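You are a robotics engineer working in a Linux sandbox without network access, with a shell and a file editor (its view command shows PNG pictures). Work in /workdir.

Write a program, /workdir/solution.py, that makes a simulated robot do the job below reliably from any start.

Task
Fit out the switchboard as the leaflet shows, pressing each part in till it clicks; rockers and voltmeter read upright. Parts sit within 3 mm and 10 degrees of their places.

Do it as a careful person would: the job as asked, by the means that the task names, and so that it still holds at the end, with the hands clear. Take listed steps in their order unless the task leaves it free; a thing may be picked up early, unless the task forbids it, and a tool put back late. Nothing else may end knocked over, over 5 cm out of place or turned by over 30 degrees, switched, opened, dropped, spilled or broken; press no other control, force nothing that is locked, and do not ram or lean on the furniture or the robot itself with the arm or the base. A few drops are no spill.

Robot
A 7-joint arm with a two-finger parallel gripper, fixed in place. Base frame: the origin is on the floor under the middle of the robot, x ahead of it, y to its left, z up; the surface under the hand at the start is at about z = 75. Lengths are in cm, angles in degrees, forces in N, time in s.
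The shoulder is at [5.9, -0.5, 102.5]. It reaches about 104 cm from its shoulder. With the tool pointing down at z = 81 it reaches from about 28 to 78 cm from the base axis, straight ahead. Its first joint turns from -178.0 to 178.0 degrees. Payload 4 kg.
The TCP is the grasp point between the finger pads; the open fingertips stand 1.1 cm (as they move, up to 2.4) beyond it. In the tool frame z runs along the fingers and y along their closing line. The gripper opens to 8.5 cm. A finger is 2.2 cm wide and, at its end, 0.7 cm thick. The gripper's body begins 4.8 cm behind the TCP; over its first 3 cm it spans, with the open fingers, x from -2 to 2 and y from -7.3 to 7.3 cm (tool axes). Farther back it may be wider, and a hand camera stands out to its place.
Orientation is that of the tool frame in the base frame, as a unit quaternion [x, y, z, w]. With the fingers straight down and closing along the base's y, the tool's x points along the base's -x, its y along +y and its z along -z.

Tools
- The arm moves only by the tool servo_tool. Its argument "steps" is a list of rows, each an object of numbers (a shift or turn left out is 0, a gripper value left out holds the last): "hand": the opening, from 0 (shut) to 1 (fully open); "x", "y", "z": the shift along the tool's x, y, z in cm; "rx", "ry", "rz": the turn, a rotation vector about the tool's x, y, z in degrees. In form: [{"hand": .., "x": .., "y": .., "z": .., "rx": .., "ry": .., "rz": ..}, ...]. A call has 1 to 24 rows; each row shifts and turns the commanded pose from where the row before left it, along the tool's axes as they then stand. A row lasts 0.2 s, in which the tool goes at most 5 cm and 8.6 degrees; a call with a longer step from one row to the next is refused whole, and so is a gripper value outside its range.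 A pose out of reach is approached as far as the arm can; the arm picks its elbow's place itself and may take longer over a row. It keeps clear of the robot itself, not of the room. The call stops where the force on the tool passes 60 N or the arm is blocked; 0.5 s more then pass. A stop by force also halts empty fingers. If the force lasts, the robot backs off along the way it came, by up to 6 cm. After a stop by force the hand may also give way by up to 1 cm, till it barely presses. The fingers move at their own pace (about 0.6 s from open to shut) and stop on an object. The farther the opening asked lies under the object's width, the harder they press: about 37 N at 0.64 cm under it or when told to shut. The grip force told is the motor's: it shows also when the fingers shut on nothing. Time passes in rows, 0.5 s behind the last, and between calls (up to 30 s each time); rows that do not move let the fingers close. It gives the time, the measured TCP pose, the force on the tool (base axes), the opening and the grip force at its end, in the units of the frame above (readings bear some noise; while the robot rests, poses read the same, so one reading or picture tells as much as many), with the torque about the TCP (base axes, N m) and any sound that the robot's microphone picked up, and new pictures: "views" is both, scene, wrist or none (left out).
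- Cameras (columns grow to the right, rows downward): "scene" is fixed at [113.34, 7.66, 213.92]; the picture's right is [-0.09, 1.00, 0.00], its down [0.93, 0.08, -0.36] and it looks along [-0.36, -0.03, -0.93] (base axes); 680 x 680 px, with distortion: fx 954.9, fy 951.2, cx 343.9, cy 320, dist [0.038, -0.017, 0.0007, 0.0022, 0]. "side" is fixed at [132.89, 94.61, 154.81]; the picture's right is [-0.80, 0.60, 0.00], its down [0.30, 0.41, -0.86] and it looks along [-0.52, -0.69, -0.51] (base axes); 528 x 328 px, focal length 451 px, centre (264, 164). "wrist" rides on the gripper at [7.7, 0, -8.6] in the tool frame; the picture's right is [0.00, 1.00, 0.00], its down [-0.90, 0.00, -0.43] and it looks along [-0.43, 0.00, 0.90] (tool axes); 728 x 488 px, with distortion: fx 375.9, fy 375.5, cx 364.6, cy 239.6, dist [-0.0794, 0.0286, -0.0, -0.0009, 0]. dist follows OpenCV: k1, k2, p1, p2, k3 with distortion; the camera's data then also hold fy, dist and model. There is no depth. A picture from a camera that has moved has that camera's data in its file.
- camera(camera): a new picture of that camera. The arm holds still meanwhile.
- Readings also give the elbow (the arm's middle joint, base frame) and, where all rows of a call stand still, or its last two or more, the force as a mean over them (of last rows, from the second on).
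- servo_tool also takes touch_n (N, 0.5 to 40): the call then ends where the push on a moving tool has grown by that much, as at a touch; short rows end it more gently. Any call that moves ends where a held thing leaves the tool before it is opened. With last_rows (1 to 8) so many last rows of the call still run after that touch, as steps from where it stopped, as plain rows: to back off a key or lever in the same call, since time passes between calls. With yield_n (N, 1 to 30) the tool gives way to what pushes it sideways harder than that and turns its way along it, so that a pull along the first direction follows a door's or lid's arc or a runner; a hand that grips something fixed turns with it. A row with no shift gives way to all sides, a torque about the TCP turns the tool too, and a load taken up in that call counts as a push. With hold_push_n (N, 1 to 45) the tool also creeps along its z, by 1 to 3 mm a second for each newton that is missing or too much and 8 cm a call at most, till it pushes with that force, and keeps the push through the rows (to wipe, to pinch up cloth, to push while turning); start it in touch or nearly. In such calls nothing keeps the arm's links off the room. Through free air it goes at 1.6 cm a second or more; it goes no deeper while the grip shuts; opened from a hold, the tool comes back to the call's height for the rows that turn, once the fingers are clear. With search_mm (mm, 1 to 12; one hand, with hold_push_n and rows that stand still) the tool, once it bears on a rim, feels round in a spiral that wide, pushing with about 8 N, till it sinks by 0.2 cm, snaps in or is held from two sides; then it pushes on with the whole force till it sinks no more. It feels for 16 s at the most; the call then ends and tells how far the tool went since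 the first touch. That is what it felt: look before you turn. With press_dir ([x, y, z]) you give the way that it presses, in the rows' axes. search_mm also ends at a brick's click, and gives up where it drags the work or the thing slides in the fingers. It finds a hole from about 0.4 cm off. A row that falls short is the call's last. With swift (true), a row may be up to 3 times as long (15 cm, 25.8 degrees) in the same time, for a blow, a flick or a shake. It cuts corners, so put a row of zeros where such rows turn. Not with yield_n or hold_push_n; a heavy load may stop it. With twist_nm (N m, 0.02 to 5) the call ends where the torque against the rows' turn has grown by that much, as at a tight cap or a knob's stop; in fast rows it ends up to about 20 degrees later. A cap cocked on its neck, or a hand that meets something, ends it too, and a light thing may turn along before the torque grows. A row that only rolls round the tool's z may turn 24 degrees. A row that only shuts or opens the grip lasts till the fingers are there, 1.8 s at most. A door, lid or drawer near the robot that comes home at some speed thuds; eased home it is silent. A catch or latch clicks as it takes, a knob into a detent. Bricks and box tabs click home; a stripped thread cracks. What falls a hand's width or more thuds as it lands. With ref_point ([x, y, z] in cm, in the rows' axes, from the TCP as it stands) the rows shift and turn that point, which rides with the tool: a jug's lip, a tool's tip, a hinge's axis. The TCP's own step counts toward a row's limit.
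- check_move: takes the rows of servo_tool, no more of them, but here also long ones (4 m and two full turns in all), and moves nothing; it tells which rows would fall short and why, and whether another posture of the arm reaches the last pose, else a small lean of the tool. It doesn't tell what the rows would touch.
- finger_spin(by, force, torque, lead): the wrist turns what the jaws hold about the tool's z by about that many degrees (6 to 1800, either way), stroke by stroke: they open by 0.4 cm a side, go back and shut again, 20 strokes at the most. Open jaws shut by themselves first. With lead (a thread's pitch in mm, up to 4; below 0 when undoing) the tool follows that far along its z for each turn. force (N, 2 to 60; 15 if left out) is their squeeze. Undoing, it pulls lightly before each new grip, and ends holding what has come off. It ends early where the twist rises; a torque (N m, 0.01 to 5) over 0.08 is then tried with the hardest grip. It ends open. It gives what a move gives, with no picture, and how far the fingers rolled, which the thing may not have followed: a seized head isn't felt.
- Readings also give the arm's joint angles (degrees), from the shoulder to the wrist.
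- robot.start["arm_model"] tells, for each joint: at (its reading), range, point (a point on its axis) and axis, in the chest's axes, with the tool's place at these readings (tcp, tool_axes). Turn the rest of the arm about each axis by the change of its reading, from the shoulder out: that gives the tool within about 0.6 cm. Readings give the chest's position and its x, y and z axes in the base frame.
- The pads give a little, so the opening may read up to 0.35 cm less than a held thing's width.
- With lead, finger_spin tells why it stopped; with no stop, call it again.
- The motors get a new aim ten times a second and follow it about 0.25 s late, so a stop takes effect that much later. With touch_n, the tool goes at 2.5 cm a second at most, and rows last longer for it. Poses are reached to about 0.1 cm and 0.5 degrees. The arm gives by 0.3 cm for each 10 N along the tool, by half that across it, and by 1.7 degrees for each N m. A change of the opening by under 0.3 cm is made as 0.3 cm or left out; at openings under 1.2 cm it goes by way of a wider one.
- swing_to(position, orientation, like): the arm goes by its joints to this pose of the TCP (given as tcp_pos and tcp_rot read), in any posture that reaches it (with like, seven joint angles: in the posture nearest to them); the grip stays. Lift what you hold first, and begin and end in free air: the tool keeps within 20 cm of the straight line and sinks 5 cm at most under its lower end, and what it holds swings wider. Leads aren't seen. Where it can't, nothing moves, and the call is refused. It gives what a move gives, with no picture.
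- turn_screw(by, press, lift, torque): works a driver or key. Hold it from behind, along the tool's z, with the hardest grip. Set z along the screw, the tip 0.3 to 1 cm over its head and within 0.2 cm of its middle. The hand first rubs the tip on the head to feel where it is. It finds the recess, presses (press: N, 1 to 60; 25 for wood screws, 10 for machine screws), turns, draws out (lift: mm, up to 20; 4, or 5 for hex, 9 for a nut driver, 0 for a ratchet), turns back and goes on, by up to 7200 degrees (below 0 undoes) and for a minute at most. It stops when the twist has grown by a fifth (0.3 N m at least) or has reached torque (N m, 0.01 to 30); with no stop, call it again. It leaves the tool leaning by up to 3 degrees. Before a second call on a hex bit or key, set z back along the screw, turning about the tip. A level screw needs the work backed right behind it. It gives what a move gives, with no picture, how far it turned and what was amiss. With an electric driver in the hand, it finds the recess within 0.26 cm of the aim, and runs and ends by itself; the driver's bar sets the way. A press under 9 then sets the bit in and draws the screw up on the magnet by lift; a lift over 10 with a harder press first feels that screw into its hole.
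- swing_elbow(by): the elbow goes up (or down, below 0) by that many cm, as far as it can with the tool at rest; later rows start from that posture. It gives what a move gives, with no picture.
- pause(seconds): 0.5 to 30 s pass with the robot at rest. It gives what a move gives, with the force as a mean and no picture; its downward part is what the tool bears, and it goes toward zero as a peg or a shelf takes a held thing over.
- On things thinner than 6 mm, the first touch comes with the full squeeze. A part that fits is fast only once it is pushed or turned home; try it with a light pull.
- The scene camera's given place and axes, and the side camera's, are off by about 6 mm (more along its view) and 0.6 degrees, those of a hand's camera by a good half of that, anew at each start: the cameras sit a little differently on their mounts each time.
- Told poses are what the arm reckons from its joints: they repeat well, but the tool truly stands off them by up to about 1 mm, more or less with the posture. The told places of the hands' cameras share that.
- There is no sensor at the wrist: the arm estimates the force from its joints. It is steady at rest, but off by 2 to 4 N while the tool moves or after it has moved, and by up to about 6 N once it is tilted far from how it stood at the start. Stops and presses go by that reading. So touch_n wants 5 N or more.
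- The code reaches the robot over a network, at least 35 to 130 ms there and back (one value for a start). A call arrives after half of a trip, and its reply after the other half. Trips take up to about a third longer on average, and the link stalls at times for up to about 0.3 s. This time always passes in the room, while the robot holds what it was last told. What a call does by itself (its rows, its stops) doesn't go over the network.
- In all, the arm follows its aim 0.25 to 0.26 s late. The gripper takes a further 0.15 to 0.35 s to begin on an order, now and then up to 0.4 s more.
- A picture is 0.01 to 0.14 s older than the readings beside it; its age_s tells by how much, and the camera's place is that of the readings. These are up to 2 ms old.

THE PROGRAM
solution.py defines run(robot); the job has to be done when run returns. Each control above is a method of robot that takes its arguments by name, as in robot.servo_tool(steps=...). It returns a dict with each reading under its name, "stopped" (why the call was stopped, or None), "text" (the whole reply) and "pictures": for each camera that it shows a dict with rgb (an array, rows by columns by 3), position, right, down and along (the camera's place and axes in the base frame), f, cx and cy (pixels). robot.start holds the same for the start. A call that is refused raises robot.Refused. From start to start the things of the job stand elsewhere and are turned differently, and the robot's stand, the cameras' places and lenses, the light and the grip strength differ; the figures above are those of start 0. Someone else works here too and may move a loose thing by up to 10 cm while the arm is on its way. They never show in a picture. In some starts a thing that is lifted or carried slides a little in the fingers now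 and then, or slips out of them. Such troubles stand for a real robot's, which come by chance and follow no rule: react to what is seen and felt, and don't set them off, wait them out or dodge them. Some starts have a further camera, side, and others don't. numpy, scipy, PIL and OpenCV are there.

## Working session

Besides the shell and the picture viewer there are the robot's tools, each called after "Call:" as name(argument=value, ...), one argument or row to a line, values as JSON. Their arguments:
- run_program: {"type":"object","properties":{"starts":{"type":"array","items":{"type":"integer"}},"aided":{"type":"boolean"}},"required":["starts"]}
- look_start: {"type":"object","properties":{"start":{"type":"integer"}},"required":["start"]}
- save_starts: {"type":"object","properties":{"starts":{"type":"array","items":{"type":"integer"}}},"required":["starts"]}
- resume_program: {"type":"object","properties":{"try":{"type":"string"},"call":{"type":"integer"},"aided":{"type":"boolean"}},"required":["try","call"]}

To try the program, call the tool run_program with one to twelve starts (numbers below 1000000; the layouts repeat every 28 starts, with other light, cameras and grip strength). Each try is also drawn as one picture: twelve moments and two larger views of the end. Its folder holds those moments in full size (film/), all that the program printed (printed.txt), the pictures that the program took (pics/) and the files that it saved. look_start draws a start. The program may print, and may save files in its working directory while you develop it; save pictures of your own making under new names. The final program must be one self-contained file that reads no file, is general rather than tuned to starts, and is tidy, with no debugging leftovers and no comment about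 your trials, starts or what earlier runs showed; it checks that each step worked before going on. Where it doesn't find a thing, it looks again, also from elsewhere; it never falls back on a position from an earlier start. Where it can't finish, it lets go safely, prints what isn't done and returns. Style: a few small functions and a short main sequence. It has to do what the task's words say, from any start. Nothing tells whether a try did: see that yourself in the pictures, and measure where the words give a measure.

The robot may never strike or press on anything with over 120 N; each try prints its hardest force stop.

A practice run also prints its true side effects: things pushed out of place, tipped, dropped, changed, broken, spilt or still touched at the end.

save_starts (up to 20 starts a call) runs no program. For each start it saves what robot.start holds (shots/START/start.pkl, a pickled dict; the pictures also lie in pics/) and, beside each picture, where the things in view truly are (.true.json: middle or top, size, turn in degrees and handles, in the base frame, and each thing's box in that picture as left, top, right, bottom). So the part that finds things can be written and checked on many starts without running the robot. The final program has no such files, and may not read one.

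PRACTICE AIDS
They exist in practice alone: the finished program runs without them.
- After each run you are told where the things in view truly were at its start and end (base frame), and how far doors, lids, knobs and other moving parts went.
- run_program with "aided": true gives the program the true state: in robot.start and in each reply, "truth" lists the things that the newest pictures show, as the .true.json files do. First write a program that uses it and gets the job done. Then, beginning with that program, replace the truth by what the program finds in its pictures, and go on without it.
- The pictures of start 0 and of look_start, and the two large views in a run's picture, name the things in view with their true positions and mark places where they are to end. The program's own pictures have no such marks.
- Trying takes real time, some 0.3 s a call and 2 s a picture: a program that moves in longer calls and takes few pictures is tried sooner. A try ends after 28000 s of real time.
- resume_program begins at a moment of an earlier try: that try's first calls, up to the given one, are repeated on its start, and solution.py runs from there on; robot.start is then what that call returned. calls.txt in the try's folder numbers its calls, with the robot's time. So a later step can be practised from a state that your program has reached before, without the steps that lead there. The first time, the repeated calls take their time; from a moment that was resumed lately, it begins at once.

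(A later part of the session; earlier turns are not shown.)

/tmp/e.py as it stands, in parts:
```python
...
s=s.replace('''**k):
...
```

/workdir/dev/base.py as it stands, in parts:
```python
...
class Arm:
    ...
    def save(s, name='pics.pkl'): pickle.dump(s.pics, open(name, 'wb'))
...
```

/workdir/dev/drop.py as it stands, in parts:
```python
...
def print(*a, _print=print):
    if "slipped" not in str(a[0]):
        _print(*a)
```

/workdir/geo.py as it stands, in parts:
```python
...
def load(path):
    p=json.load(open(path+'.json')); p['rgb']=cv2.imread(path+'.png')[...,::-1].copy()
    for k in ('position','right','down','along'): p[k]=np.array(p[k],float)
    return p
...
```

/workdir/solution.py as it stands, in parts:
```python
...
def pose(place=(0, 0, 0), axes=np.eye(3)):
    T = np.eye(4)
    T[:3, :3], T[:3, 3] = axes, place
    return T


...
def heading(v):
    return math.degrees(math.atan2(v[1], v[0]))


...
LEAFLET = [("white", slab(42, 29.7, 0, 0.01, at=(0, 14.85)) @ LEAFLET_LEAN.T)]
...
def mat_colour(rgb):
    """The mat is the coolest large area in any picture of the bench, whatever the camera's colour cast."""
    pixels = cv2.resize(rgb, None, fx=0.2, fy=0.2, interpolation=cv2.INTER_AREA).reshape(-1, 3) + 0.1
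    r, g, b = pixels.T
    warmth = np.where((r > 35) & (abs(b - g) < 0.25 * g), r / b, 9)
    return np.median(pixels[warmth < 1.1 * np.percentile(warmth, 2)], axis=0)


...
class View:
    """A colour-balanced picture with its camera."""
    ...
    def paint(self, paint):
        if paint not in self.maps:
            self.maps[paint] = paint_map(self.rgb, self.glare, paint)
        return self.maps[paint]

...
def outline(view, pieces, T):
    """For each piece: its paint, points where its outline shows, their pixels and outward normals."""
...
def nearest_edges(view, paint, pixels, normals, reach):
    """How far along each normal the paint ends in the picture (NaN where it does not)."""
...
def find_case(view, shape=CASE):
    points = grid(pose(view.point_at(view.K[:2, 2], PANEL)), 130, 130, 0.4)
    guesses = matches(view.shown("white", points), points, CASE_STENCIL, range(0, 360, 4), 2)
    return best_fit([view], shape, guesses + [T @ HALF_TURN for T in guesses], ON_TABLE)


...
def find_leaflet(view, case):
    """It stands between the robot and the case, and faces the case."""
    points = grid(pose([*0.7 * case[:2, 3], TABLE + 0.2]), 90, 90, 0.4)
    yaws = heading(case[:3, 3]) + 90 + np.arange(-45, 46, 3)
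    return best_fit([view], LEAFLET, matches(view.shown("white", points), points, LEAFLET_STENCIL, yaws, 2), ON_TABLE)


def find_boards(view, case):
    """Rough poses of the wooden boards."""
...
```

Call:
run_program(
  starts=[122,123,124,125,126,127,128,129,130,131],
)

```text
start 122: the program ran to its end; ended at 668 s after 429 calls; force stops 0; side effects: none; picture: runs/028_start122/film.png
truly, at the start (base frame, cm): switchboard case middle [58.3, -12.1, 77.3], turned 90.0 degrees; round voltmeter middle [70.8, -30.6, 77.4], turned 136.0 degrees; black power outlet middle [45.9, -40.3, 77.4], turned -125.0 degrees; red outlet cap middle [58.5, -35.3, 76.8], turned -47.0 degrees; green rocker middle [48.0, -33.7, 77.1], turned 128.0 degrees; white rocker middle [51.2, -47.3, 77.1], turned -137.0 degrees; blue rocker middle [43.7, -49.8, 76.5], turned 179.0 degrees; red rocker middle [49.7, -27.5, 76.5], turned 90.0 degrees; yellow rocker middle [58.1, -43.0, 77.1], turned -64.0 degrees; orange breaker middle [57.6, 20.4, 77.5], turned 88.0 degrees; orange breaker middle [57.3, 11.6, 77.5], turned 88.0 degrees; red breaker middle [57.2, 7.2, 77.5], turned 88.0 degrees; red breaker middle [57.8, 24.8, 77.5], turned 88.0 degrees; blue breaker middle [57.5, 16.0, 77.5], turned 88.0 degrees; clear breaker cover middle [49.0, 16.2, 77.3], turned 88.0 degrees; breaker board middle [57.5, 16.0, 76.2], turned 88.0 degrees
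truly, at the end (base frame, cm): switchboard case middle [58.3, -12.1, 77.3], turned 90.0 degrees; round voltmeter middle [51.6, -17.2, 78.8], turned 90.0 degrees; black power outlet middle [51.5, -7.2, 78.8], turned -77.0 degrees; red outlet cap middle [51.5, -7.2, 80.4], turned -32.0 degrees; green rocker middle [58.0, -20.9, 78.9], turned 90.0 degrees; white rocker middle [58.0, -16.5, 78.9], turned 90.0 degrees; blue rocker middle [57.9, -12.1, 78.9], turned 90.0 degrees; red rocker middle [57.9, -7.7, 78.9], turned 90.0 degrees; yellow rocker middle [57.9, -3.3, 78.9], turned 90.0 degrees; orange breaker middle [64.8, -16.5, 79.2], turned 90.0 degrees; orange breaker middle [64.8, -20.9, 79.2], turned 91.0 degrees; red breaker middle [64.7, -12.1, 79.2], turned 90.0 degrees; red breaker middle [64.7, -7.7, 79.2], turned 90.0 degrees; blue breaker middle [64.7, -3.3, 79.2], turned 90.0 degrees; clear breaker cover middle [64.7, -12.1, 80.4], turned -90.0 degrees; switchboard leaflet middle [31.7, -11.6, 88.3], turned 89.0 degrees
All parts are fitted.

start 123: the program ran to its end; ended at 634 s after 402 calls; force stops 0; side effects: none; picture: runs/028_start123/film.png
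truly, at the start (base frame, cm): switchboard case middle [62.4, -6.6, 77.3], turned 89.0 degrees; round voltmeter middle [59.5, -34.5, 77.4], turned -128.0 degrees; black power outlet middle [67.2, -29.7, 77.4], turned 97.0 degrees; red outlet cap middle [61.5, -23.1, 76.4], turned 93.0 degrees; green rocker middle [45.7, -22.9, 76.8], turned 131.0 degrees; white rocker middle [69.2, -24.6, 77.1], turned -69.0 degrees; blue rocker middle [46.6, -38.0, 77.1], turned -27.0 degrees; red rocker middle [57.9, -29.0, 77.5], turned 91.0 degrees; yellow rocker middle [54.1, -45.1, 77.1], turned -86.0 degrees; orange breaker middle [57.4, 25.3, 77.5], turned 90.0 degrees; orange breaker middle [57.3, 16.5, 77.5], turned 90.0 degrees; red breaker middle [57.3, 12.1, 77.5], turned 90.0 degrees; red breaker middle [57.4, 29.7, 77.5], turned 90.0 degrees; blue breaker middle [57.3, 20.9, 77.5], turned 90.0 degrees; clear breaker cover middle [49.7, 22.5, 77.3], turned -80.0 degrees; switchboard leaflet middle [31.5, -7.5, 88.3], turned 90.0 degrees
truly, at the end (base frame, cm): switchboard case middle [62.4, -6.6, 77.3], turned 89.0 degrees; round voltmeter middle [55.5, -11.5, 78.8], turned 89.0 degrees; black power outlet middle [55.7, -1.5, 78.8], turned 157.0 degrees; red outlet cap middle [55.7, -1.5, 80.4], turned 179.0 degrees; green rocker middle [61.9, -15.4, 78.9], turned 89.0 degrees; white rocker middle [61.9, -11.0, 78.9], turned 89.0 degrees; blue rocker middle [62.0, -6.6, 78.9], turned 89.0 degrees; red rocker middle [62.0, -2.2, 78.9], turned 89.0 degrees; yellow rocker middle [62.1, 2.2, 78.9], turned 89.0 degrees; orange breaker middle [68.7, -15.5, 79.2], turned 89.0 degrees; orange breaker middle [68.7, -11.1, 79.2], turned 89.0 degrees; red breaker middle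 [68.8, -6.7, 79.2], turned 89.0 degrees; red breaker middle [68.8, -2.3, 79.2], turned 89.0 degrees; blue breaker middle [68.9, 2.1, 79.2], turned 89.0 degrees; clear breaker cover middle [68.8, -6.7, 80.4], turned 89.0 degrees; breaker board middle [57.3, 20.9, 76.2], turned 90.0 degrees
All parts are fitted.

start 124: the program ran to its end; ended at 725 s after 444 calls; force stops 0; side effects: none; picture: runs/028_start124/film.png
truly, at the start (base frame, cm): switchboard case middle [64.3, -2.9, 77.3], turned -101.0 degrees; round voltmeter middle [70.7, -21.7, 77.4], turned -1.0 degrees; black power outlet middle [65.5, -35.0, 77.4], turned 90.0 degrees; red outlet cap middle [65.0, -22.9, 76.8], turned 66.0 degrees; green rocker middle [59.8, -30.0, 77.1], turned 14.0 degrees; white rocker middle [43.7, -38.2, 76.8], turned -134.0 degrees; blue rocker middle [55.1, -36.6, 77.1], turned 126.0 degrees; red rocker middle [49.2, -29.6, 77.1], turned -98.0 degrees; yellow rocker middle [45.6, -16.8, 76.5], turned 106.0 degrees; orange breaker middle [57.7, 30.7, 77.5], turned 88.0 degrees; orange breaker middle [57.3, 21.9, 77.5], turned 88.0 degrees; red breaker middle [57.1, 17.5, 77.5], turned 88.0 degrees; red breaker middle [57.8, 35.1, 77.5], turned 88.0 degrees; blue breaker middle [57.5, 26.3, 77.5], turned 88.0 degrees; clear breaker cover middle [44.9, 35.1, 76.8], turned 70.0 degrees; switchboard leaflet middle [31.5, -2.5, 88.3], turned 90.0 degrees
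truly, at the end (base frame, cm): switchboard case middle [64.3, -2.9, 77.3], turned -101.0 degrees; round voltmeter middle [71.9, 0.7, 78.8], turned -102.0 degrees; black power outlet middle [70.0, -9.1, 78.8], turned 122.0 degrees; red outlet cap middle [70.0, -9.1, 80.4], turned 68.0 degrees; green rocker middle [66.4, 5.7, 78.9], turned -101.0 degrees; white rocker middle [65.5, 1.4, 78.9], turned -101.0 degrees; blue rocker middle [64.7, -3.0, 78.9], turned -101.0 degrees; red rocker middle [63.8, -7.3, 78.9], turned -101.0 degrees; yellow rocker middle [63.0, -11.6, 78.9], turned -101.0 degrees; orange breaker middle [58.8, 2.7, 79.2], turned -101.0 degrees; orange breaker middle [59.7, 7.0, 79.2], turned -101.0 degrees; red breaker middle [58.0, -1.6, 79.2], turned -102.0 degrees; red breaker middle [57.1, -6.0, 79.2], turned -101.0 degrees; blue breaker middle [56.3, -10.3, 79.2], turned -101.0 degrees; clear breaker cover middle [58.0, -1.6, 80.4], turned 79.0 degrees; switchboard leaflet middle [31.6, -2.8, 88.3], turned 90.0 degrees
All parts are fitted.

start 125: the program ran to its end; ended at 17 s after 13 calls; force stops 0; side effects: none; picture: runs/028_start125/film.png
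truly, at the start (base frame, cm): switchboard case middle [44.9, -48.4, 77.3], turned 45.0 degrees; round voltmeter middle [13.4, -66.1, 77.4], turned 140.0 degrees; black power outlet middle [24.3, -66.2, 77.4], turned -57.0 degrees; red outlet cap middle [30.8, -68.9, 76.8], turned 45.0 degrees; green rocker middle [32.3, -60.4, 77.1], turned -168.0 degrees; white rocker middle [17.2, -72.1, 77.1], turned -142.0 degrees; blue rocker middle [28.0, -53.0, 76.8], turned 18.0 degrees; red rocker middle [16.7, -60.6, 77.1], turned 147.0 degrees; yellow rocker middle [38.9, -71.1, 76.8], turned -25.0 degrees; orange breaker middle [65.5, -24.0, 77.5], turned 45.0 degrees; orange breaker middle [59.3, -30.3, 77.5], turned 45.0 degrees; red breaker middle [56.2, -33.4, 77.5], turned 45.0 degrees; red breaker middle [68.6, -20.9, 77.5], turned 45.0 degrees; blue breaker middle [62.4, -27.2, 77.5], turned 45.0 degrees; clear breaker cover middle [60.9, -12.0, 77.3], turned -158.0 degrees; switchboard leaflet middle [24.5, -28.9, 88.3], turned 46.0 degrees
truly, at the end (base frame, cm): switchboard case middle [44.9, -48.4, 77.3], turned 45.0 degrees; round voltmeter middle [13.4, -66.1, 77.4], turned 140.0 degrees; black power outlet middle [24.3, -66.2, 77.4], turned -57.0 degrees; red outlet cap middle [30.8, -68.9, 76.8], turned 45.0 degrees; green rocker middle [32.3, -60.4, 77.1], turned -168.0 degrees; white rocker middle [17.2, -72.1, 77.1], turned -142.0 degrees; blue rocker middle [28.0, -53.0, 76.8], turned 18.0 degrees; red rocker middle [16.7, -60.6, 77.1], turned 147.0 degrees; yellow rocker middle [38.9, -71.1, 76.8], turned -25.0 degrees; orange breaker middle [65.5, -24.0, 77.5], turned 45.0 degrees; orange breaker middle [59.3, -30.3, 77.5], turned 45.0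 degrees; red breaker middle [56.2, -33.4, 77.5], turned 45.0 degrees; red breaker middle [68.6, -20.9, 77.5], turned 45.0 degrees; blue breaker middle [62.4, -27.2, 77.5], turned 45.0 degrees; clear breaker cover middle [60.9, -12.0, 77.3], turned -158.0 degrees
the case, the leaflet or a board was not found
Not fitted: voltmeter, outlet, cap, green rocker, white rocker, blue rocker, red rocker, yellow rocker, orange breaker, orange breaker, red breaker, red breaker, blue breaker, cover

start 126: the program ran to its end; ended at 699 s after 439 calls; force stops 0; side effects: none; picture: runs/028_start126/film.png
truly, at the start (base frame, cm): switchboard case middle [66.5, 3.0, 77.3], turned -161.0 degrees; round voltmeter middle [48.3, -32.2, 77.4], turned -102.0 degrees; black power outlet middle [65.1, -30.8, 77.4], turned 92.0 degrees; red outlet cap middle [64.4, -19.3, 76.8], turned 128.0 degrees; green rocker middle [44.1, -24.1, 76.9], turned -177.0 degrees; white rocker middle [57.7, -34.0, 77.5], turned 92.0 degrees; blue rocker middle [54.9, -26.8, 77.1], turned 58.0 degrees; red rocker middle [60.5, -25.3, 77.1], turned 12.0 degrees; yellow rocker middle [45.9, -12.8, 76.2], turned 30.0 degrees; orange breaker middle [58.1, 35.2, 77.5], turned 89.0 degrees; orange breaker middle [58.0, 26.4, 77.5], turned 89.0 degrees; red breaker middle [57.9, 22.0, 77.5], turned 89.0 degrees; red breaker middle [58.2, 39.6, 77.5], turned 89.0 degrees; blue breaker middle [58.1, 30.8, 77.5], turned 89.0 degrees; clear breaker cover middle [49.6, 30.9, 77.3], turned 89.0 degrees; breaker board middle [58.1, 30.8, 76.2], turned 89.0 degrees
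truly, at the end (base frame, cm): switchboard case middle [66.5, 3.0, 77.3], turned -161.0 degrees; round voltmeter middle [73.5, -1.8, 78.8], turned -161.0 degrees; black power outlet middle [64.0, -5.0, 78.8], turned 114.0 degrees; red outlet cap middle [64.0, -5.0, 80.4], turned 135.0 degrees; green rocker middle [75.0, 5.5, 78.9], turned -161.0 degrees; white rocker middle [70.8, 4.1, 78.9], turned -161.0 degrees; blue rocker middle [66.6, 2.6, 78.9], turned -161.0 degrees; red rocker middle [62.5, 1.2, 78.9], turned -161.0 degrees; yellow rocker middle [58.3, -0.2, 78.9], turned -161.0 degrees; orange breaker middle [68.6, 10.5, 79.2], turned -161.0 degrees; orange breaker middle [72.7, 12.0, 79.2], turned -161.0 degrees; red breaker middle [64.4, 9.1, 79.2], turned -161.0 degrees; red breaker middle [60.3, 7.6, 79.2], turned -161.0 degrees; blue breaker middle [56.1, 6.2, 79.2], turned -161.0 degrees; clear breaker cover middle [64.4, 9.1, 80.4], turned 19.0 degrees; breaker board middle [58.1, 30.8, 76.2], turned 89.0 degrees
All parts are fitted.

start 127: the program ran to its end; ended at 641 s after 419 calls; force stops 0; side effects: none; picture: runs/028_start127/film.png
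truly, at the start (base frame, cm): switchboard case middle [67.1, -6.2, 77.3], turned -164.0 degrees; round voltmeter middle [61.3, -36.5, 77.4], turned 146.0 degrees; black power outlet middle [48.9, -22.4, 76.7], turned -178.0 degrees; red outlet cap middle [66.8, -33.5, 76.8], turned 91.0 degrees; green rocker middle [51.4, -32.2, 77.1], turned 25.0 degrees; white rocker middle [59.6, -44.7, 77.5], turned 91.0 degrees; blue rocker middle [59.8, -24.6, 76.8], turned 91.0 degrees; red rocker middle [72.3, -29.2, 77.1], turned 66.0 degrees; yellow rocker middle [48.1, -40.9, 77.1], turned 127.0 degrees; orange breaker middle [58.5, 25.4, 77.5], turned 90.0 degrees; orange breaker middle [58.5, 16.6, 77.5], turned 90.0 degrees; red breaker middle [58.5, 12.2, 77.5], turned 90.0 degrees; red breaker middle [58.5, 29.8, 77.5], turned 90.0 degrees; blue breaker middle [58.5, 21.0, 77.5], turned 90.0 degrees; clear breaker cover middle [48.8, 24.0, 77.3], turned -113.0 degrees; breaker board middle [58.5, 21.0, 76.2], turned 90.0 degrees
truly, at the end (base frame, cm): switchboard case middle [67.1, -6.2, 77.3], turned -164.0 degrees; round voltmeter middle [73.8, -11.3, 78.8], turned -164.0 degrees; black power outlet middle [64.2, -14.1, 78.8], turned 31.0 degrees; red outlet cap middle [64.2, -14.1, 80.4], turned 110.0 degrees; green rocker middle [75.7, -4.1, 78.9], turned -164.0 degrees; white rocker middle [71.4, -5.4, 78.9], turned -164.0 degrees; blue rocker middle [67.2, -6.6, 78.9], turned -164.0 degrees; red rocker middle [63.0, -7.8, 78.9], turned -164.0 degrees; yellow rocker middle [58.7, -9.0, 78.9], turned -164.0 degrees; orange breaker middle [69.5, 1.2, 79.2], turned -164.0 degrees; orange breaker middle [73.8, 2.4, 79.2], turned -164.0 degrees; red breaker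 middle [65.3, 0.0, 79.2], turned -164.0 degrees; red breaker middle [61.1, -1.3, 79.2], turned -164.0 degrees; blue breaker middle [56.9, -2.5, 79.2], turned -164.0 degrees; clear breaker cover middle [65.3, 0.0, 80.4], turned -164.0 degrees; breaker board middle [58.3, 21.0, 76.2], turned 90.0 degrees
All parts are fitted.

start 128: the program ran to its end; ended at 632 s after 412 calls; force stops 0; side effects: none; picture: runs/028_start128/film.png
truly, at the start (base frame, cm): switchboard case middle [69.0, -1.4, 77.3], turned 172.0 degrees; round voltmeter middle [58.0, -26.0, 77.4], turned 161.0 degrees; black power outlet middle [48.3, -30.3, 77.4], turned 37.0 degrees; red outlet cap middle [46.9, -24.7, 76.8], turned 2.0 degrees; green rocker middle [46.8, -19.0, 77.1], turned -174.0 degrees; white rocker middle [56.4, -17.0, 76.5], turned 83.0 degrees; blue rocker middle [71.0, -21.6, 76.7], turned 6.0 degrees; red rocker middle [57.6, -36.3, 77.1], turned 16.0 degrees; yellow rocker middle [48.6, -37.8, 77.5], turned 92.0 degrees; orange breaker middle [58.1, 30.3, 77.5], turned 91.0 degrees; orange breaker middle [58.2, 21.5, 77.5], turned 91.0 degrees; red breaker middle [58.3, 17.1, 77.5], turned 91.0 degrees; red breaker middle [58.1, 34.7, 77.5], turned 91.0 degrees; blue breaker middle [58.2, 25.9, 77.5], turned 91.0 degrees; clear breaker cover middle [49.7, 25.8, 77.3], turned 91.0 degrees; switchboard leaflet middle [31.5, -0.6, 88.3], turned 90.0 degrees
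truly, at the end (base frame, cm): switchboard case middle [69.0, -1.4, 77.3], turned 172.0 degrees; round voltmeter middle [73.0, -8.9, 78.8], turned 172.0 degrees; black power outlet middle [63.1, -7.4, 78.8], turned 65.0 degrees; red outlet cap middle [63.1, -7.4, 80.4], turned 43.0 degrees; green rocker middle [77.7, -3.1, 78.9], turned 172.0 degrees; white rocker middle [73.3, -2.5, 78.9], turned 172.0 degrees; blue rocker middle [69.0, -1.8, 78.9], turned 172.0 degrees; red rocker middle [64.6, -1.2, 78.9], turned 172.0 degrees; yellow rocker middle [60.3, -0.6, 78.9], turned 172.0 degrees; orange breaker middle [74.3, 4.3, 79.2], turned 172.0 degrees; orange breaker middle [78.6, 3.6, 79.2], turned 172.0 degrees; red breaker middle [65.6, 5.5, 79.2], turned 172.0 degrees; red breaker middle [69.9, 4.9, 79.2], turned 172.0 degrees; blue breaker middle [61.2, 6.2, 79.2], turned 172.0 degrees; clear breaker cover middle [69.9, 4.9, 80.4], turned -8.0 degrees; breaker board middle [58.1, 25.9, 76.2], turned 90.0 degrees
All parts are fitted.

start 129: the program ran to its end; ended at 614 s after 402 calls; force stops 0; side effects: none; picture: runs/028_start129/film.png
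truly, at the start (base frame, cm): switchboard case middle [48.5, -52.0, 77.3], turned 45.0 degrees; round voltmeter middle [19.1, -66.9, 77.4], turned -177.0 degrees; black power outlet middle [28.5, -79.4, 77.4], turned 45.0 degrees; red outlet cap middle [33.4, -65.2, 76.8], turned -64.0 degrees; green rocker middle [31.1, -59.8, 77.1], turned -20.0 degrees; white rocker middle [21.1, -76.2, 77.5], turned 45.0 degrees; blue rocker middle [11.9, -68.4, 77.1], turned -109.0 degrees; red rocker middle [30.0, -51.4, 76.2], turned 151.0 degrees; yellow rocker middle [39.2, -67.9, 77.1], turned -159.0 degrees; orange breaker middle [68.2, -27.1, 77.5], turned 46.0 degrees; orange breaker middle [62.1, -33.4, 77.5], turned 46.0 degrees; red breaker middle [59.0, -36.6, 77.5], turned 46.0 degrees; red breaker middle [71.3, -24.0, 77.5], turned 46.0 degrees; blue breaker middle [65.2, -30.3, 77.5], turned 46.0 degrees; clear breaker cover middle [59.1, -24.3, 77.3], turned 46.0 degrees; switchboard leaflet middle [30.3, -28.9, 88.3], turned 44.0 degrees
truly, at the end (base frame, cm): switchboard case middle [48.5, -52.0, 77.3], turned 45.0 degrees; round voltmeter middle [40.1, -50.7, 78.8], turned 45.0 degrees; black power outlet middle [47.2, -43.6, 78.8], turned 59.0 degrees; red outlet cap middle [47.2, -43.6, 80.4], turned -49.0 degrees; green rocker middle [42.0, -57.9, 78.9], turned 45.0 degrees; white rocker middle [45.1, -54.8, 78.9], turned 45.0 degrees; blue rocker middle [48.2, -51.7, 78.9], turned 45.0 degrees; red rocker middle [51.3, -48.6, 78.9], turned 45.0 degrees; yellow rocker middle [54.4, -45.5, 78.9], turned 45.0 degrees; orange breaker middle [46.8, -62.7, 79.2], turned 45.0 degrees; orange breaker middle [49.9, -59.6, 79.2], turned 45.0 degrees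; red breaker middle [53.0, -56.5, 79.2], turned 45.0 degrees; red breaker middle [56.1, -53.4, 79.2], turned 45.0 degrees; blue breaker middle [59.2, -50.3, 79.2], turned 45.0 degrees; clear breaker cover middle [53.0, -56.5, 80.4], turned -135.0 degrees; breaker board middle [65.1, -30.3, 76.2], turned 46.0 degrees
All parts are fitted.

start 130: the program ran to its end; ended at 813 s after 501 calls; force stops 0; side effects: none; picture: runs/028_start130/film.png
truly, at the start (base frame, cm): switchboard case middle [53.1, -53.4, 77.3], turned 127.0 degrees; round voltmeter middle [39.6, -67.4, 77.4], turned -114.0 degrees; black power outlet middle [25.1, -74.6, 77.4], turned 45.0 degrees; red outlet cap middle [32.5, -55.4, 76.0], turned -117.0 degrees; green rocker middle [35.0, -63.6, 77.1], turned 160.0 degrees; white rocker middle [14.9, -71.5, 77.1], turned 54.0 degrees; blue rocker middle [17.4, -63.6, 77.1], turned 131.0 degrees; red rocker middle [25.6, -48.4, 76.2], turned -56.0 degrees; yellow rocker middle [22.5, -65.7, 77.1], turned 79.0 degrees; orange breaker middle [66.4, -23.4, 77.5], turned 45.0 degrees; orange breaker middle [60.2, -29.6, 77.5], turned 45.0 degrees; red breaker middle [57.1, -32.7, 77.5], turned 45.0 degrees; red breaker middle [69.5, -20.3, 77.5], turned 45.0 degrees; blue breaker middle [63.3, -26.5, 77.5], turned 45.0 degrees; clear breaker cover middle [58.4, -12.4, 77.3], turned -157.0 degrees; switchboard leaflet middle [22.6, -30.1, 88.3], turned 42.0 degrees
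truly, at the end (base frame, cm): switchboard case middle [53.1, -53.4, 77.3], turned 127.0 degrees; round voltmeter middle [50.7, -61.5, 78.8], turned 127.0 degrees; black power outlet middle [44.7, -53.5, 78.8], turned 74.0 degrees; red outlet cap middle [44.7, -53.5, 80.4], turned -50.0 degrees; green rocker middle [58.1, -60.7, 78.9], turned 127.0 degrees; white rocker middle [55.5, -57.1, 78.9], turned 127.0 degrees; blue rocker middle [52.8, -53.6, 78.9], turned 127.0 degrees; red rocker middle [50.2, -50.1, 78.9], turned 127.0 degrees; yellow rocker middle [47.5, -46.6, 78.9], turned 127.0 degrees; orange breaker middle [60.9, -53.0, 79.2], turned 127.0 degrees; orange breaker middle [63.5, -56.6, 79.2], turned 127.0 degrees; red breaker middle [55.6, -46.0, 79.2], turned 127.0 degrees; red breaker middle [58.2, -49.5, 79.2], turned 127.0 degrees; blue breaker middle [53.0, -42.5, 79.2], turned 127.0 degrees; clear breaker cover middle [58.2, -49.5, 80.4], turned 127.0 degrees; breaker board middle [63.2, -26.5, 76.2], turned 45.0 degrees
All parts are fitted.

start 131: the program ran to its end; ended at 692 s after 429 calls; force stops 0; side effects: none; picture: runs/028_start131/film.png
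truly, at the start (base frame, cm): switchboard case middle [68.3, 9.3, 77.3], turned -88.0 degrees; round voltmeter middle [58.0, -21.0, 77.4], turned 90.0 degrees; black power outlet middle [74.4, -10.9, 76.7], turned 90.0 degrees; red outlet cap middle [66.0, -14.4, 76.8], turned -128.0 degrees; green rocker middle [51.2, -12.0, 77.1], turned -100.0 degrees; white rocker middle [56.1, -26.9, 77.1], turned 50.0 degrees; blue rocker middle [50.5, -17.3, 77.1], turned -70.0 degrees; red rocker middle [58.8, -7.1, 76.8], turned 162.0 degrees; yellow rocker middle [44.3, -27.1, 76.8], turned -164.0 degrees; orange breaker middle [57.1, 41.1, 77.5], turned 91.0 degrees; orange breaker middle [57.3, 32.3, 77.5], turned 91.0 degrees; red breaker middle [57.4, 27.9, 77.5], turned 91.0 degrees; red breaker middle [57.1, 45.5, 77.5], turned 91.0 degrees; blue breaker middle [57.2, 36.7, 77.5], turned 91.0 degrees; clear breaker cover middle [48.7, 36.5, 77.3], turned 91.0 degrees; switchboard leaflet middle [31.1, 12.4, 88.3], turned 89.0 degrees
truly, at the end (base frame, cm): switchboard case middle [68.3, 9.3, 77.3], turned -88.0 degrees; round voltmeter middle [75.0, 14.5, 78.8], turned -88.0 degrees; black power outlet middle [75.2, 4.5, 78.8], turned 92.0 degrees; red outlet cap middle [75.2, 4.5, 80.4], turned -114.0 degrees; green rocker middle [68.5, 18.1, 78.9], turned -88.0 degrees; white rocker middle [68.6, 13.7, 78.9], turned -88.0 degrees; blue rocker middle [68.7, 9.3, 78.9], turned -88.0 degrees; red rocker middle [68.8, 4.9, 78.9], turned -88.0 degrees; yellow rocker middle [69.0, 0.5, 78.9], turned -88.0 degrees; orange breaker middle [61.7, 17.9, 79.2], turned -88.0 degrees; orange breaker middle [61.8, 13.5, 79.2], turned -88.0 degrees; red breaker middle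 [61.9, 9.1, 79.2], turned -89.0 degrees; red breaker middle [62.0, 4.7, 79.2], turned -88.0 degrees; blue breaker middle [62.2, 0.3, 79.2], turned -88.0 degrees; clear breaker cover middle [61.9, 9.1, 80.4], turned 92.0 degrees; switchboard leaflet middle [31.1, 12.4, 88.3], turned 89.0 degrees
All parts are fitted.
```

```bash
cd /workdir; ls runs/028_start125 runs/028_start125/pics; cat runs/028_start125/calls.txt | cut -c1-200
```

```text
runs/028_start125:
calls.txt
film
film.png
pics
printed.txt
solution.py

runs/028_start125/pics:
000_scene.json
000_scene.png
000_side.json
000_side.png
000_wrist.json
000_wrist.png
006_scene.json
006_scene.png
010_scene.json
010_scene.png
015_scene.json
015_scene.png
1 1.0 s servo_tool
2 4.0 s servo_tool
3 5.1 s servo_tool
4 6.3 s swing_to
5 6.4 s camera
6 7.9 s servo_tool
7 9.6 s servo_tool
8 10.6 s swing_to
9 10.6 s camera
10 12.3 s servo_tool
11 15.1 s servo_tool
12 17.2 s swing_to
13 17.3 s camera
```

View /workdir/runs/028_start125/film.png

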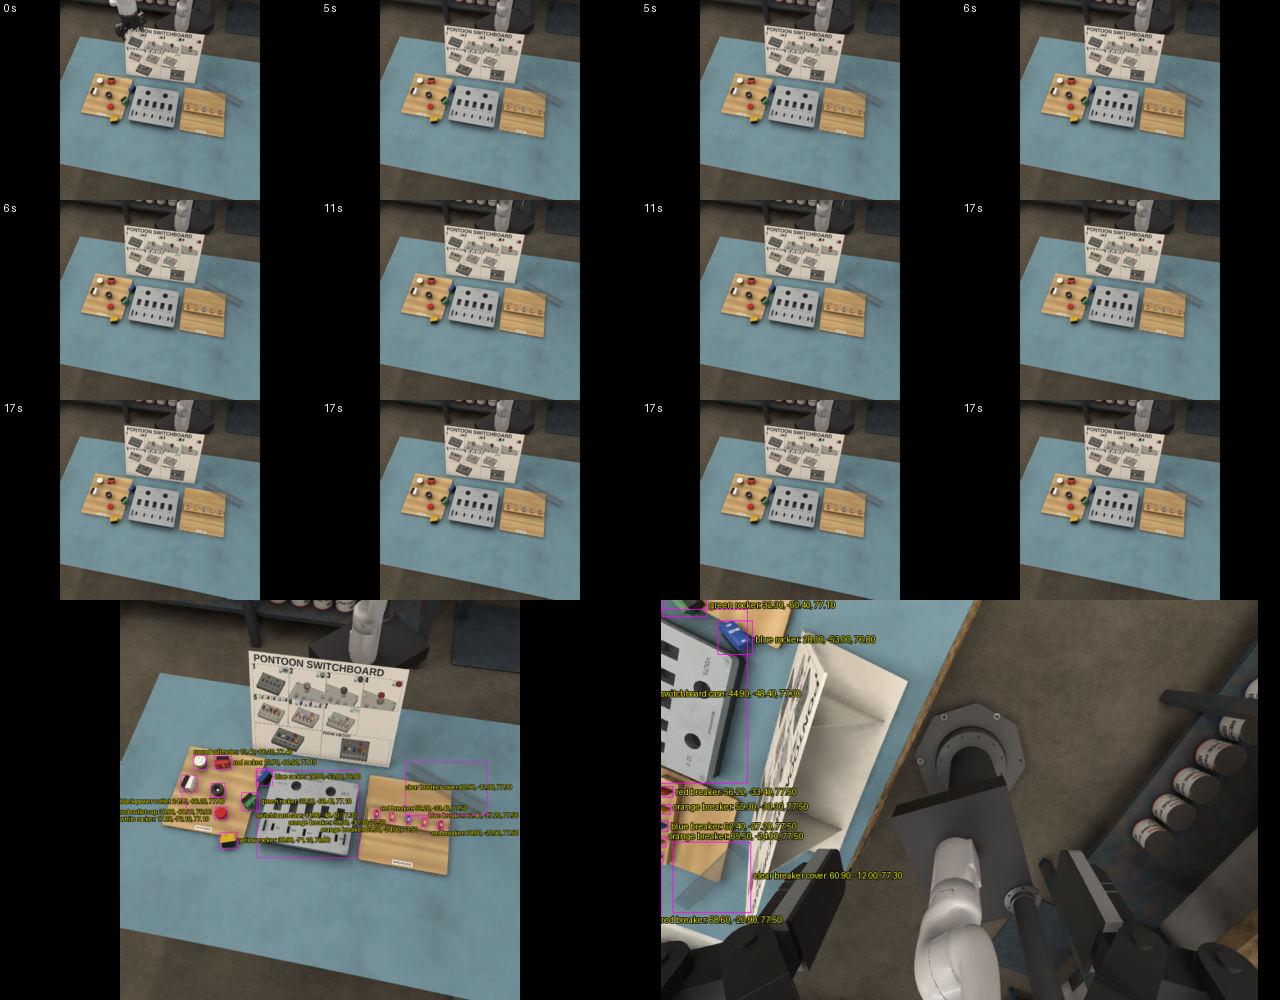

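```bash
cd /workdir && cat runs/028_start125/pics/006_scene.json; cat > /tmp/s1.py <<'E'
import sys,json,numpy as np,cv2
sys.path.insert(0,'/workdir')
from solution import *
from PIL import Image
def pic(p):
    j=json.load(open(p+'.json')); j['rgb']=np.array(Image.open(p+'.png').convert('RGB')); return j
for n in ('000','006','010','015'):
    p=pic(f'runs/028_start125/pics/{n}_scene')
    v=View(p)
    c=find_case(v); print(n,'case',round(c.score,2),c.pose[:3,3].round(1),round(heading(c.pose[:3,0])))
    l=find_leaflet(v,c.pose); print(' leaflet',round(l.score,2),None if l.pose is None else (l.pose[:3,3].round(1),round(heading(l.pose[:3,0]))))
    print(' boards',[b[:3,3].round(1) for b in find_boards(v,c.pose)])
    print(mat_colour(v.rgb), mat_colour(np.asarray(p['rgb'],np.float32)))
im=np.hstack([(v.rgb*255).clip(0,255).astype(np.uint8)]+[cv2.cvtColor((v.paint(k)*255).astype(np.uint8),cv2.COLOR_GRAY2RGB) for k in ('white','wood')])
Image.fromarray(im).save('/tmp/s1.png')
E
python /tmp/s1.py
```

```text
{"position": [77.51, -65.72, 179.88], "right": [0.563, 0.8265, 0.0], "down": [0.7574, -0.5159, -0.4001], "along": [-0.3307, 0.2253, -0.9165], "f": 666.8, "cx": 343.9, "cy": 320.0, "fy": 664.2, "dist": [0.038, -0.017, 0.0007, 0.0022, 0], "model": "radial", "age_s": 0.045}000 case 0.76 [ 44.5 -47.8  79. ] 45
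 leaflet 0.47 (array([ 30.8, -35.3,  75.2]), 47)
 boards [array([ 61.5, -26.7,  75.9]), array([ 23.2, -65.9,  75.9])]
[0.55285376 0.65601695 0.6553511 ] [109.579994 139.18001  144.34    ]
006 case 0.76 [ 44.5 -47.8  79. ] 45
 leaflet 0.42 (array([ 30.8, -34.8,  75.2]), 46)
 boards [array([ 61.6, -26.7,  75.9]), array([ 23.2, -65.9,  75.9])]
[0.549258  0.6502894 0.6472391] [110.299995 140.02     145.1     ]
010 case 0.76 [ 44.5 -47.8  79. ] 45
 leaflet 0.42 (array([ 30.8, -34.8,  75.2]), 46)
 boards [array([ 61.5, -26.7,  75.9]), array([ 23.2, -65.9,  75.9])]
[0.54908955 0.6511471  0.6503859 ] [110.7     140.46    145.54001]
015 case 0.76 [ 44.5 -47.8  79. ] 45
 leaflet 0.42 (array([ 30.8, -34.8,  75.2]), 46)
 boards [array([ 61.6, -26.7,  75.9]), array([ 23.2, -65.9,  75.9])]
[0.5499103 0.6548232 0.655007 ] [110.82    140.54001 145.66   ]
```

```bash
cd /workdir && cat > /tmp/s2.py <<'E'
import sys,json,glob,numpy as np,cv2
sys.path.insert(0,'/workdir')
from solution import *
from PIL import Image
def pic(p):
    j=json.load(open(p+'.json')); j['rgb']=np.array(Image.open(p+'.png').convert('RGB')); return j
p=pic('runs/028_start125/pics/006_scene')
v=View(p); c=find_case(v); l=find_leaflet(v,c.pose)
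S=3
im=cv2.resize(p['rgb'],None,fx=S,fy=S,interpolation=cv2.INTER_CUBIC)
wm=cv2.cvtColor(cv2.resize((v.paint('white')*255).astype(np.uint8),None,fx=S,fy=S),cv2.COLOR_GRAY2RGB)
for paint,points,pixels,normals in outline(v,LEAFLET,l.pose):
    off=nearest_edges(v,paint,pixels,normals,3)
    for px,o,n in zip(pixels,off,normals):
        for i in (im,wm):
            cv2.circle(i,tuple(((px+.5)*S).astype(int)),1,(255,0,0) if np.isnan(o) else (0,255,0) if abs(o)<1 else (0,0,255),-1)
Image.fromarray(np.hstack([im[200:950,550:1600],wm[200:950,550:1600]])).save('/tmp/s1.png')
rows=[]
for d in sorted(glob.glob('runs/02[5678]_start*')):
    f=sorted(glob.glob(d+'/pics/*_scene.png'))
    if len(f)<2: continue
    v=View(pic(f[1][:-4])); c=find_case(v); l=find_leaflet(v,c.pose)
    print(d,round(c.score,2),round(l.score,2),len(list(find_boards(v,c.pose))))
E
python /tmp/s2.py; ls shots | wc -l
```

```text
runs/025_start100 0.86 0.74 2
runs/025_start101 0.97 0.62 2
runs/025_start102 0.96 0.52 2
runs/025_start103 0.97 0.61 2
runs/025_start104 0.86 0.53 2
runs/025_start105 0.91 0.55 2
runs/025_start106 0.96 0.68 2
runs/025_start107 0.96 0.68 2
runs/025_start108 0.45 0.45 2
runs/025_start109 0.97 0.64 2
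runs/026_start110 0.9 0.72 2
runs/026_start111 0.83 0.62 2
runs/026_start112 0.95 0.69 2
runs/026_start113 0.89 0.65 2
runs/026_start114 0.82 0.54 2
runs/026_start115 0.94 0.72 2
runs/026_start116 0.98 0.64 2
runs/026_start117 0.93 0.7 2
runs/026_start118 0.68 0.52 2
runs/026_start119 0.94 0.5 2
runs/026_start120 0.94 0.7 2
runs/026_start121 0.86 0.67 2
runs/028_start122 0.92 0.69 2
runs/028_start123 0.96 0.57 2
runs/028_start124 0.98 0.66 2
runs/028_start125 0.76 0.42 2
runs/028_start126 0.6 0.59 2
runs/028_start127 0.97 0.67 2
runs/028_start128 0.78 0.62 2
runs/028_start129 0.94 0.51 2
runs/028_start130 0.97 0.7 2
runs/028_start131 0.88 0.46 2
104
```

View /tmp/s1.png

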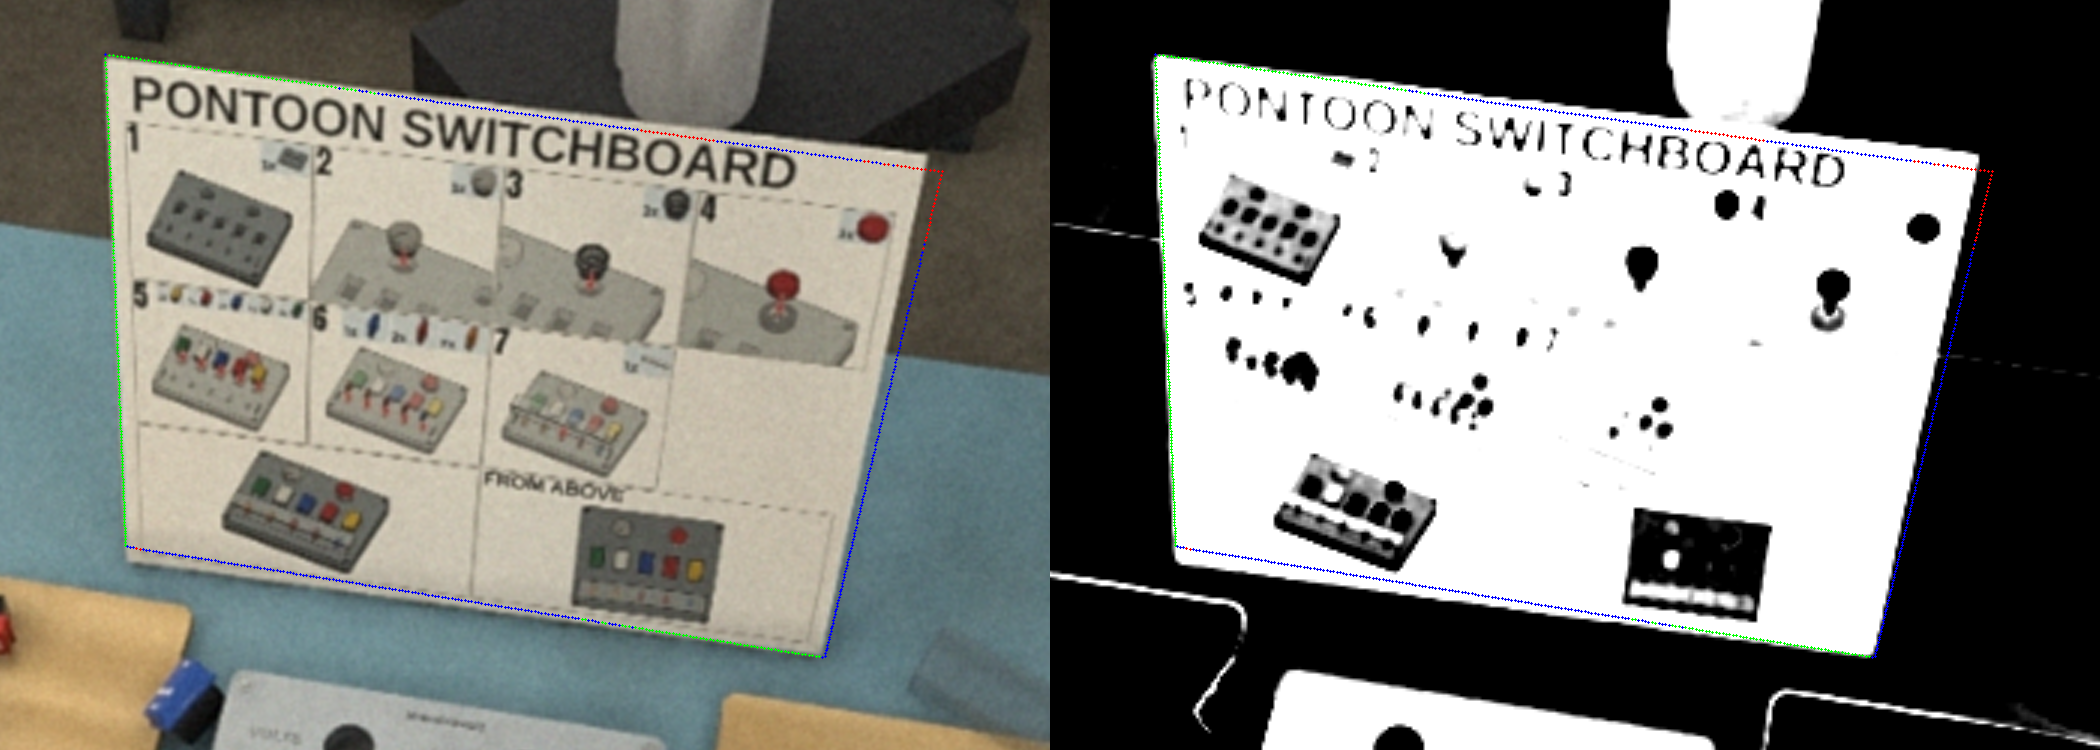

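```bash
cd /workdir && ls shots | tr '\n' ' '; ls shots/$(ls shots | head -1) shots/$(ls shots | head -1)/pics; cat shots/$(ls shots | head -1)/pics/000_scene.true.json | head -c 1500; cat > /tmp/s3.py <<'E'
import sys,json,glob,numpy as np,cv2,pickle
sys.path.insert(0,'/workdir')
from solution import *
for d in sorted(glob.glob('shots/*'),key=lambda s:int(s.split('/')[1])):
    st=pickle.load(open(d+'/start.pkl','rb'))
    tr=json.load(open(d+'/pics/000_scene.true.json'))
    print(type(tr), list(tr)[:3]); break
E
python /tmp/s3.py | cut -c1-1500
```

```text
0 1 10 11 12 13 14 15 16 17 18 19 2 20 21 22 23 24 25 26 27 28 29 3 30 31 32 33 34 35 36 37 38 39 4 40 41 42 43 44 45 46 47 48 49 5 50 51 52 53 54 55 58 6 61 62 66 69 7 74 77 8 83 9 900 901 902 903 904 905 906 907 908 909 910 911 912 913 914 915 916 917 918 919 920 921 922 923 924 925 926 927 928 929 930 931 932 933 934 935 936 937 938 939 shots/0:
pics
start.pkl

shots/0/pics:
000_scene.json
000_scene.png
000_scene.true.json
000_side.json
000_side.png
000_side.true.json
000_wrist.json
000_wrist.png
000_wrist.true.json
{"time_s": 0.0, "things": [{"name": "switchboard case", "centre": [63.0, 2.5, 77.3], "size": [25.0, 21.0, 4.7], "yaw": -7.0, "tilt": 0, "foot_top_z": [75.0, 79.7], "box": [249, 241, 418, 424]}, {"name": "round voltmeter", "centre": [61.1, -27.0, 77.4], "size": [3.7, 3.7, 3.0], "yaw": -101.0, "tilt": 0, "foot_top_z": [75.9, 78.8], "box": [132, 289, 157, 315]}, {"name": "black power outlet", "centre": [59.6, -34.7, 77.4], "size": [3.7, 3.7, 3.0], "yaw": -148.0, "tilt": 0, "foot_top_z": [75.9, 78.8], "box": [84, 276, 109, 302]}, {"name": "red outlet cap", "centre": [69.7, -18.0, 76.8], "size": [3.3, 3.3, 1.9], "yaw": -98.0, "tilt": 0, "foot_top_z": [75.9, 77.8], "box": [185, 350, 208, 373]}, {"name": "green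 rocker", "centre": [52.4, -24.8, 77.1], "size": [2.5, 4.4, 3.3], "yaw": -107.0, "tilt": 82, "foot_top_z": [75.7, 78.6], "box": [153, 239, 183, 271]}, {"name": "white rocker", "centre": [50.9, -30.2, 77.1], "size": [2.5, 4.4, 3.3], "yaw": 79.0, "tilt": 82, "foot_top_z": [75.7, 78.6], "box": [124, 227, 150, 258]}, {"name": "blue rocker", "centre": [51.7, -13.9, 76.8], "size": [2.5, 4.4, 3.3], "yaw": 110.0, "tilt": 49, "foot_top_z": [74.7, 78.8], "box": [224, 241, 253, 272]}, {"name": "red rocker", "centre": [61.9, -19.2, 77.1], "size": [2.5, 4.4, 3.3], "yaw": -153.0, "tilt": 82, "foot_top_z": [75.7, 78.6], "box": [181, 298, 212, 329]}, {"name": "yellow rocker", "centre": [47.4, -35.1, 77.1], "size": [2.5, 4.4, 3.3], "yaw": 88.0, "tilt": 82, "foot_top_z": [75.7, 78.6], "box": [9<class 'dict'> ['time_s', 'things']
```

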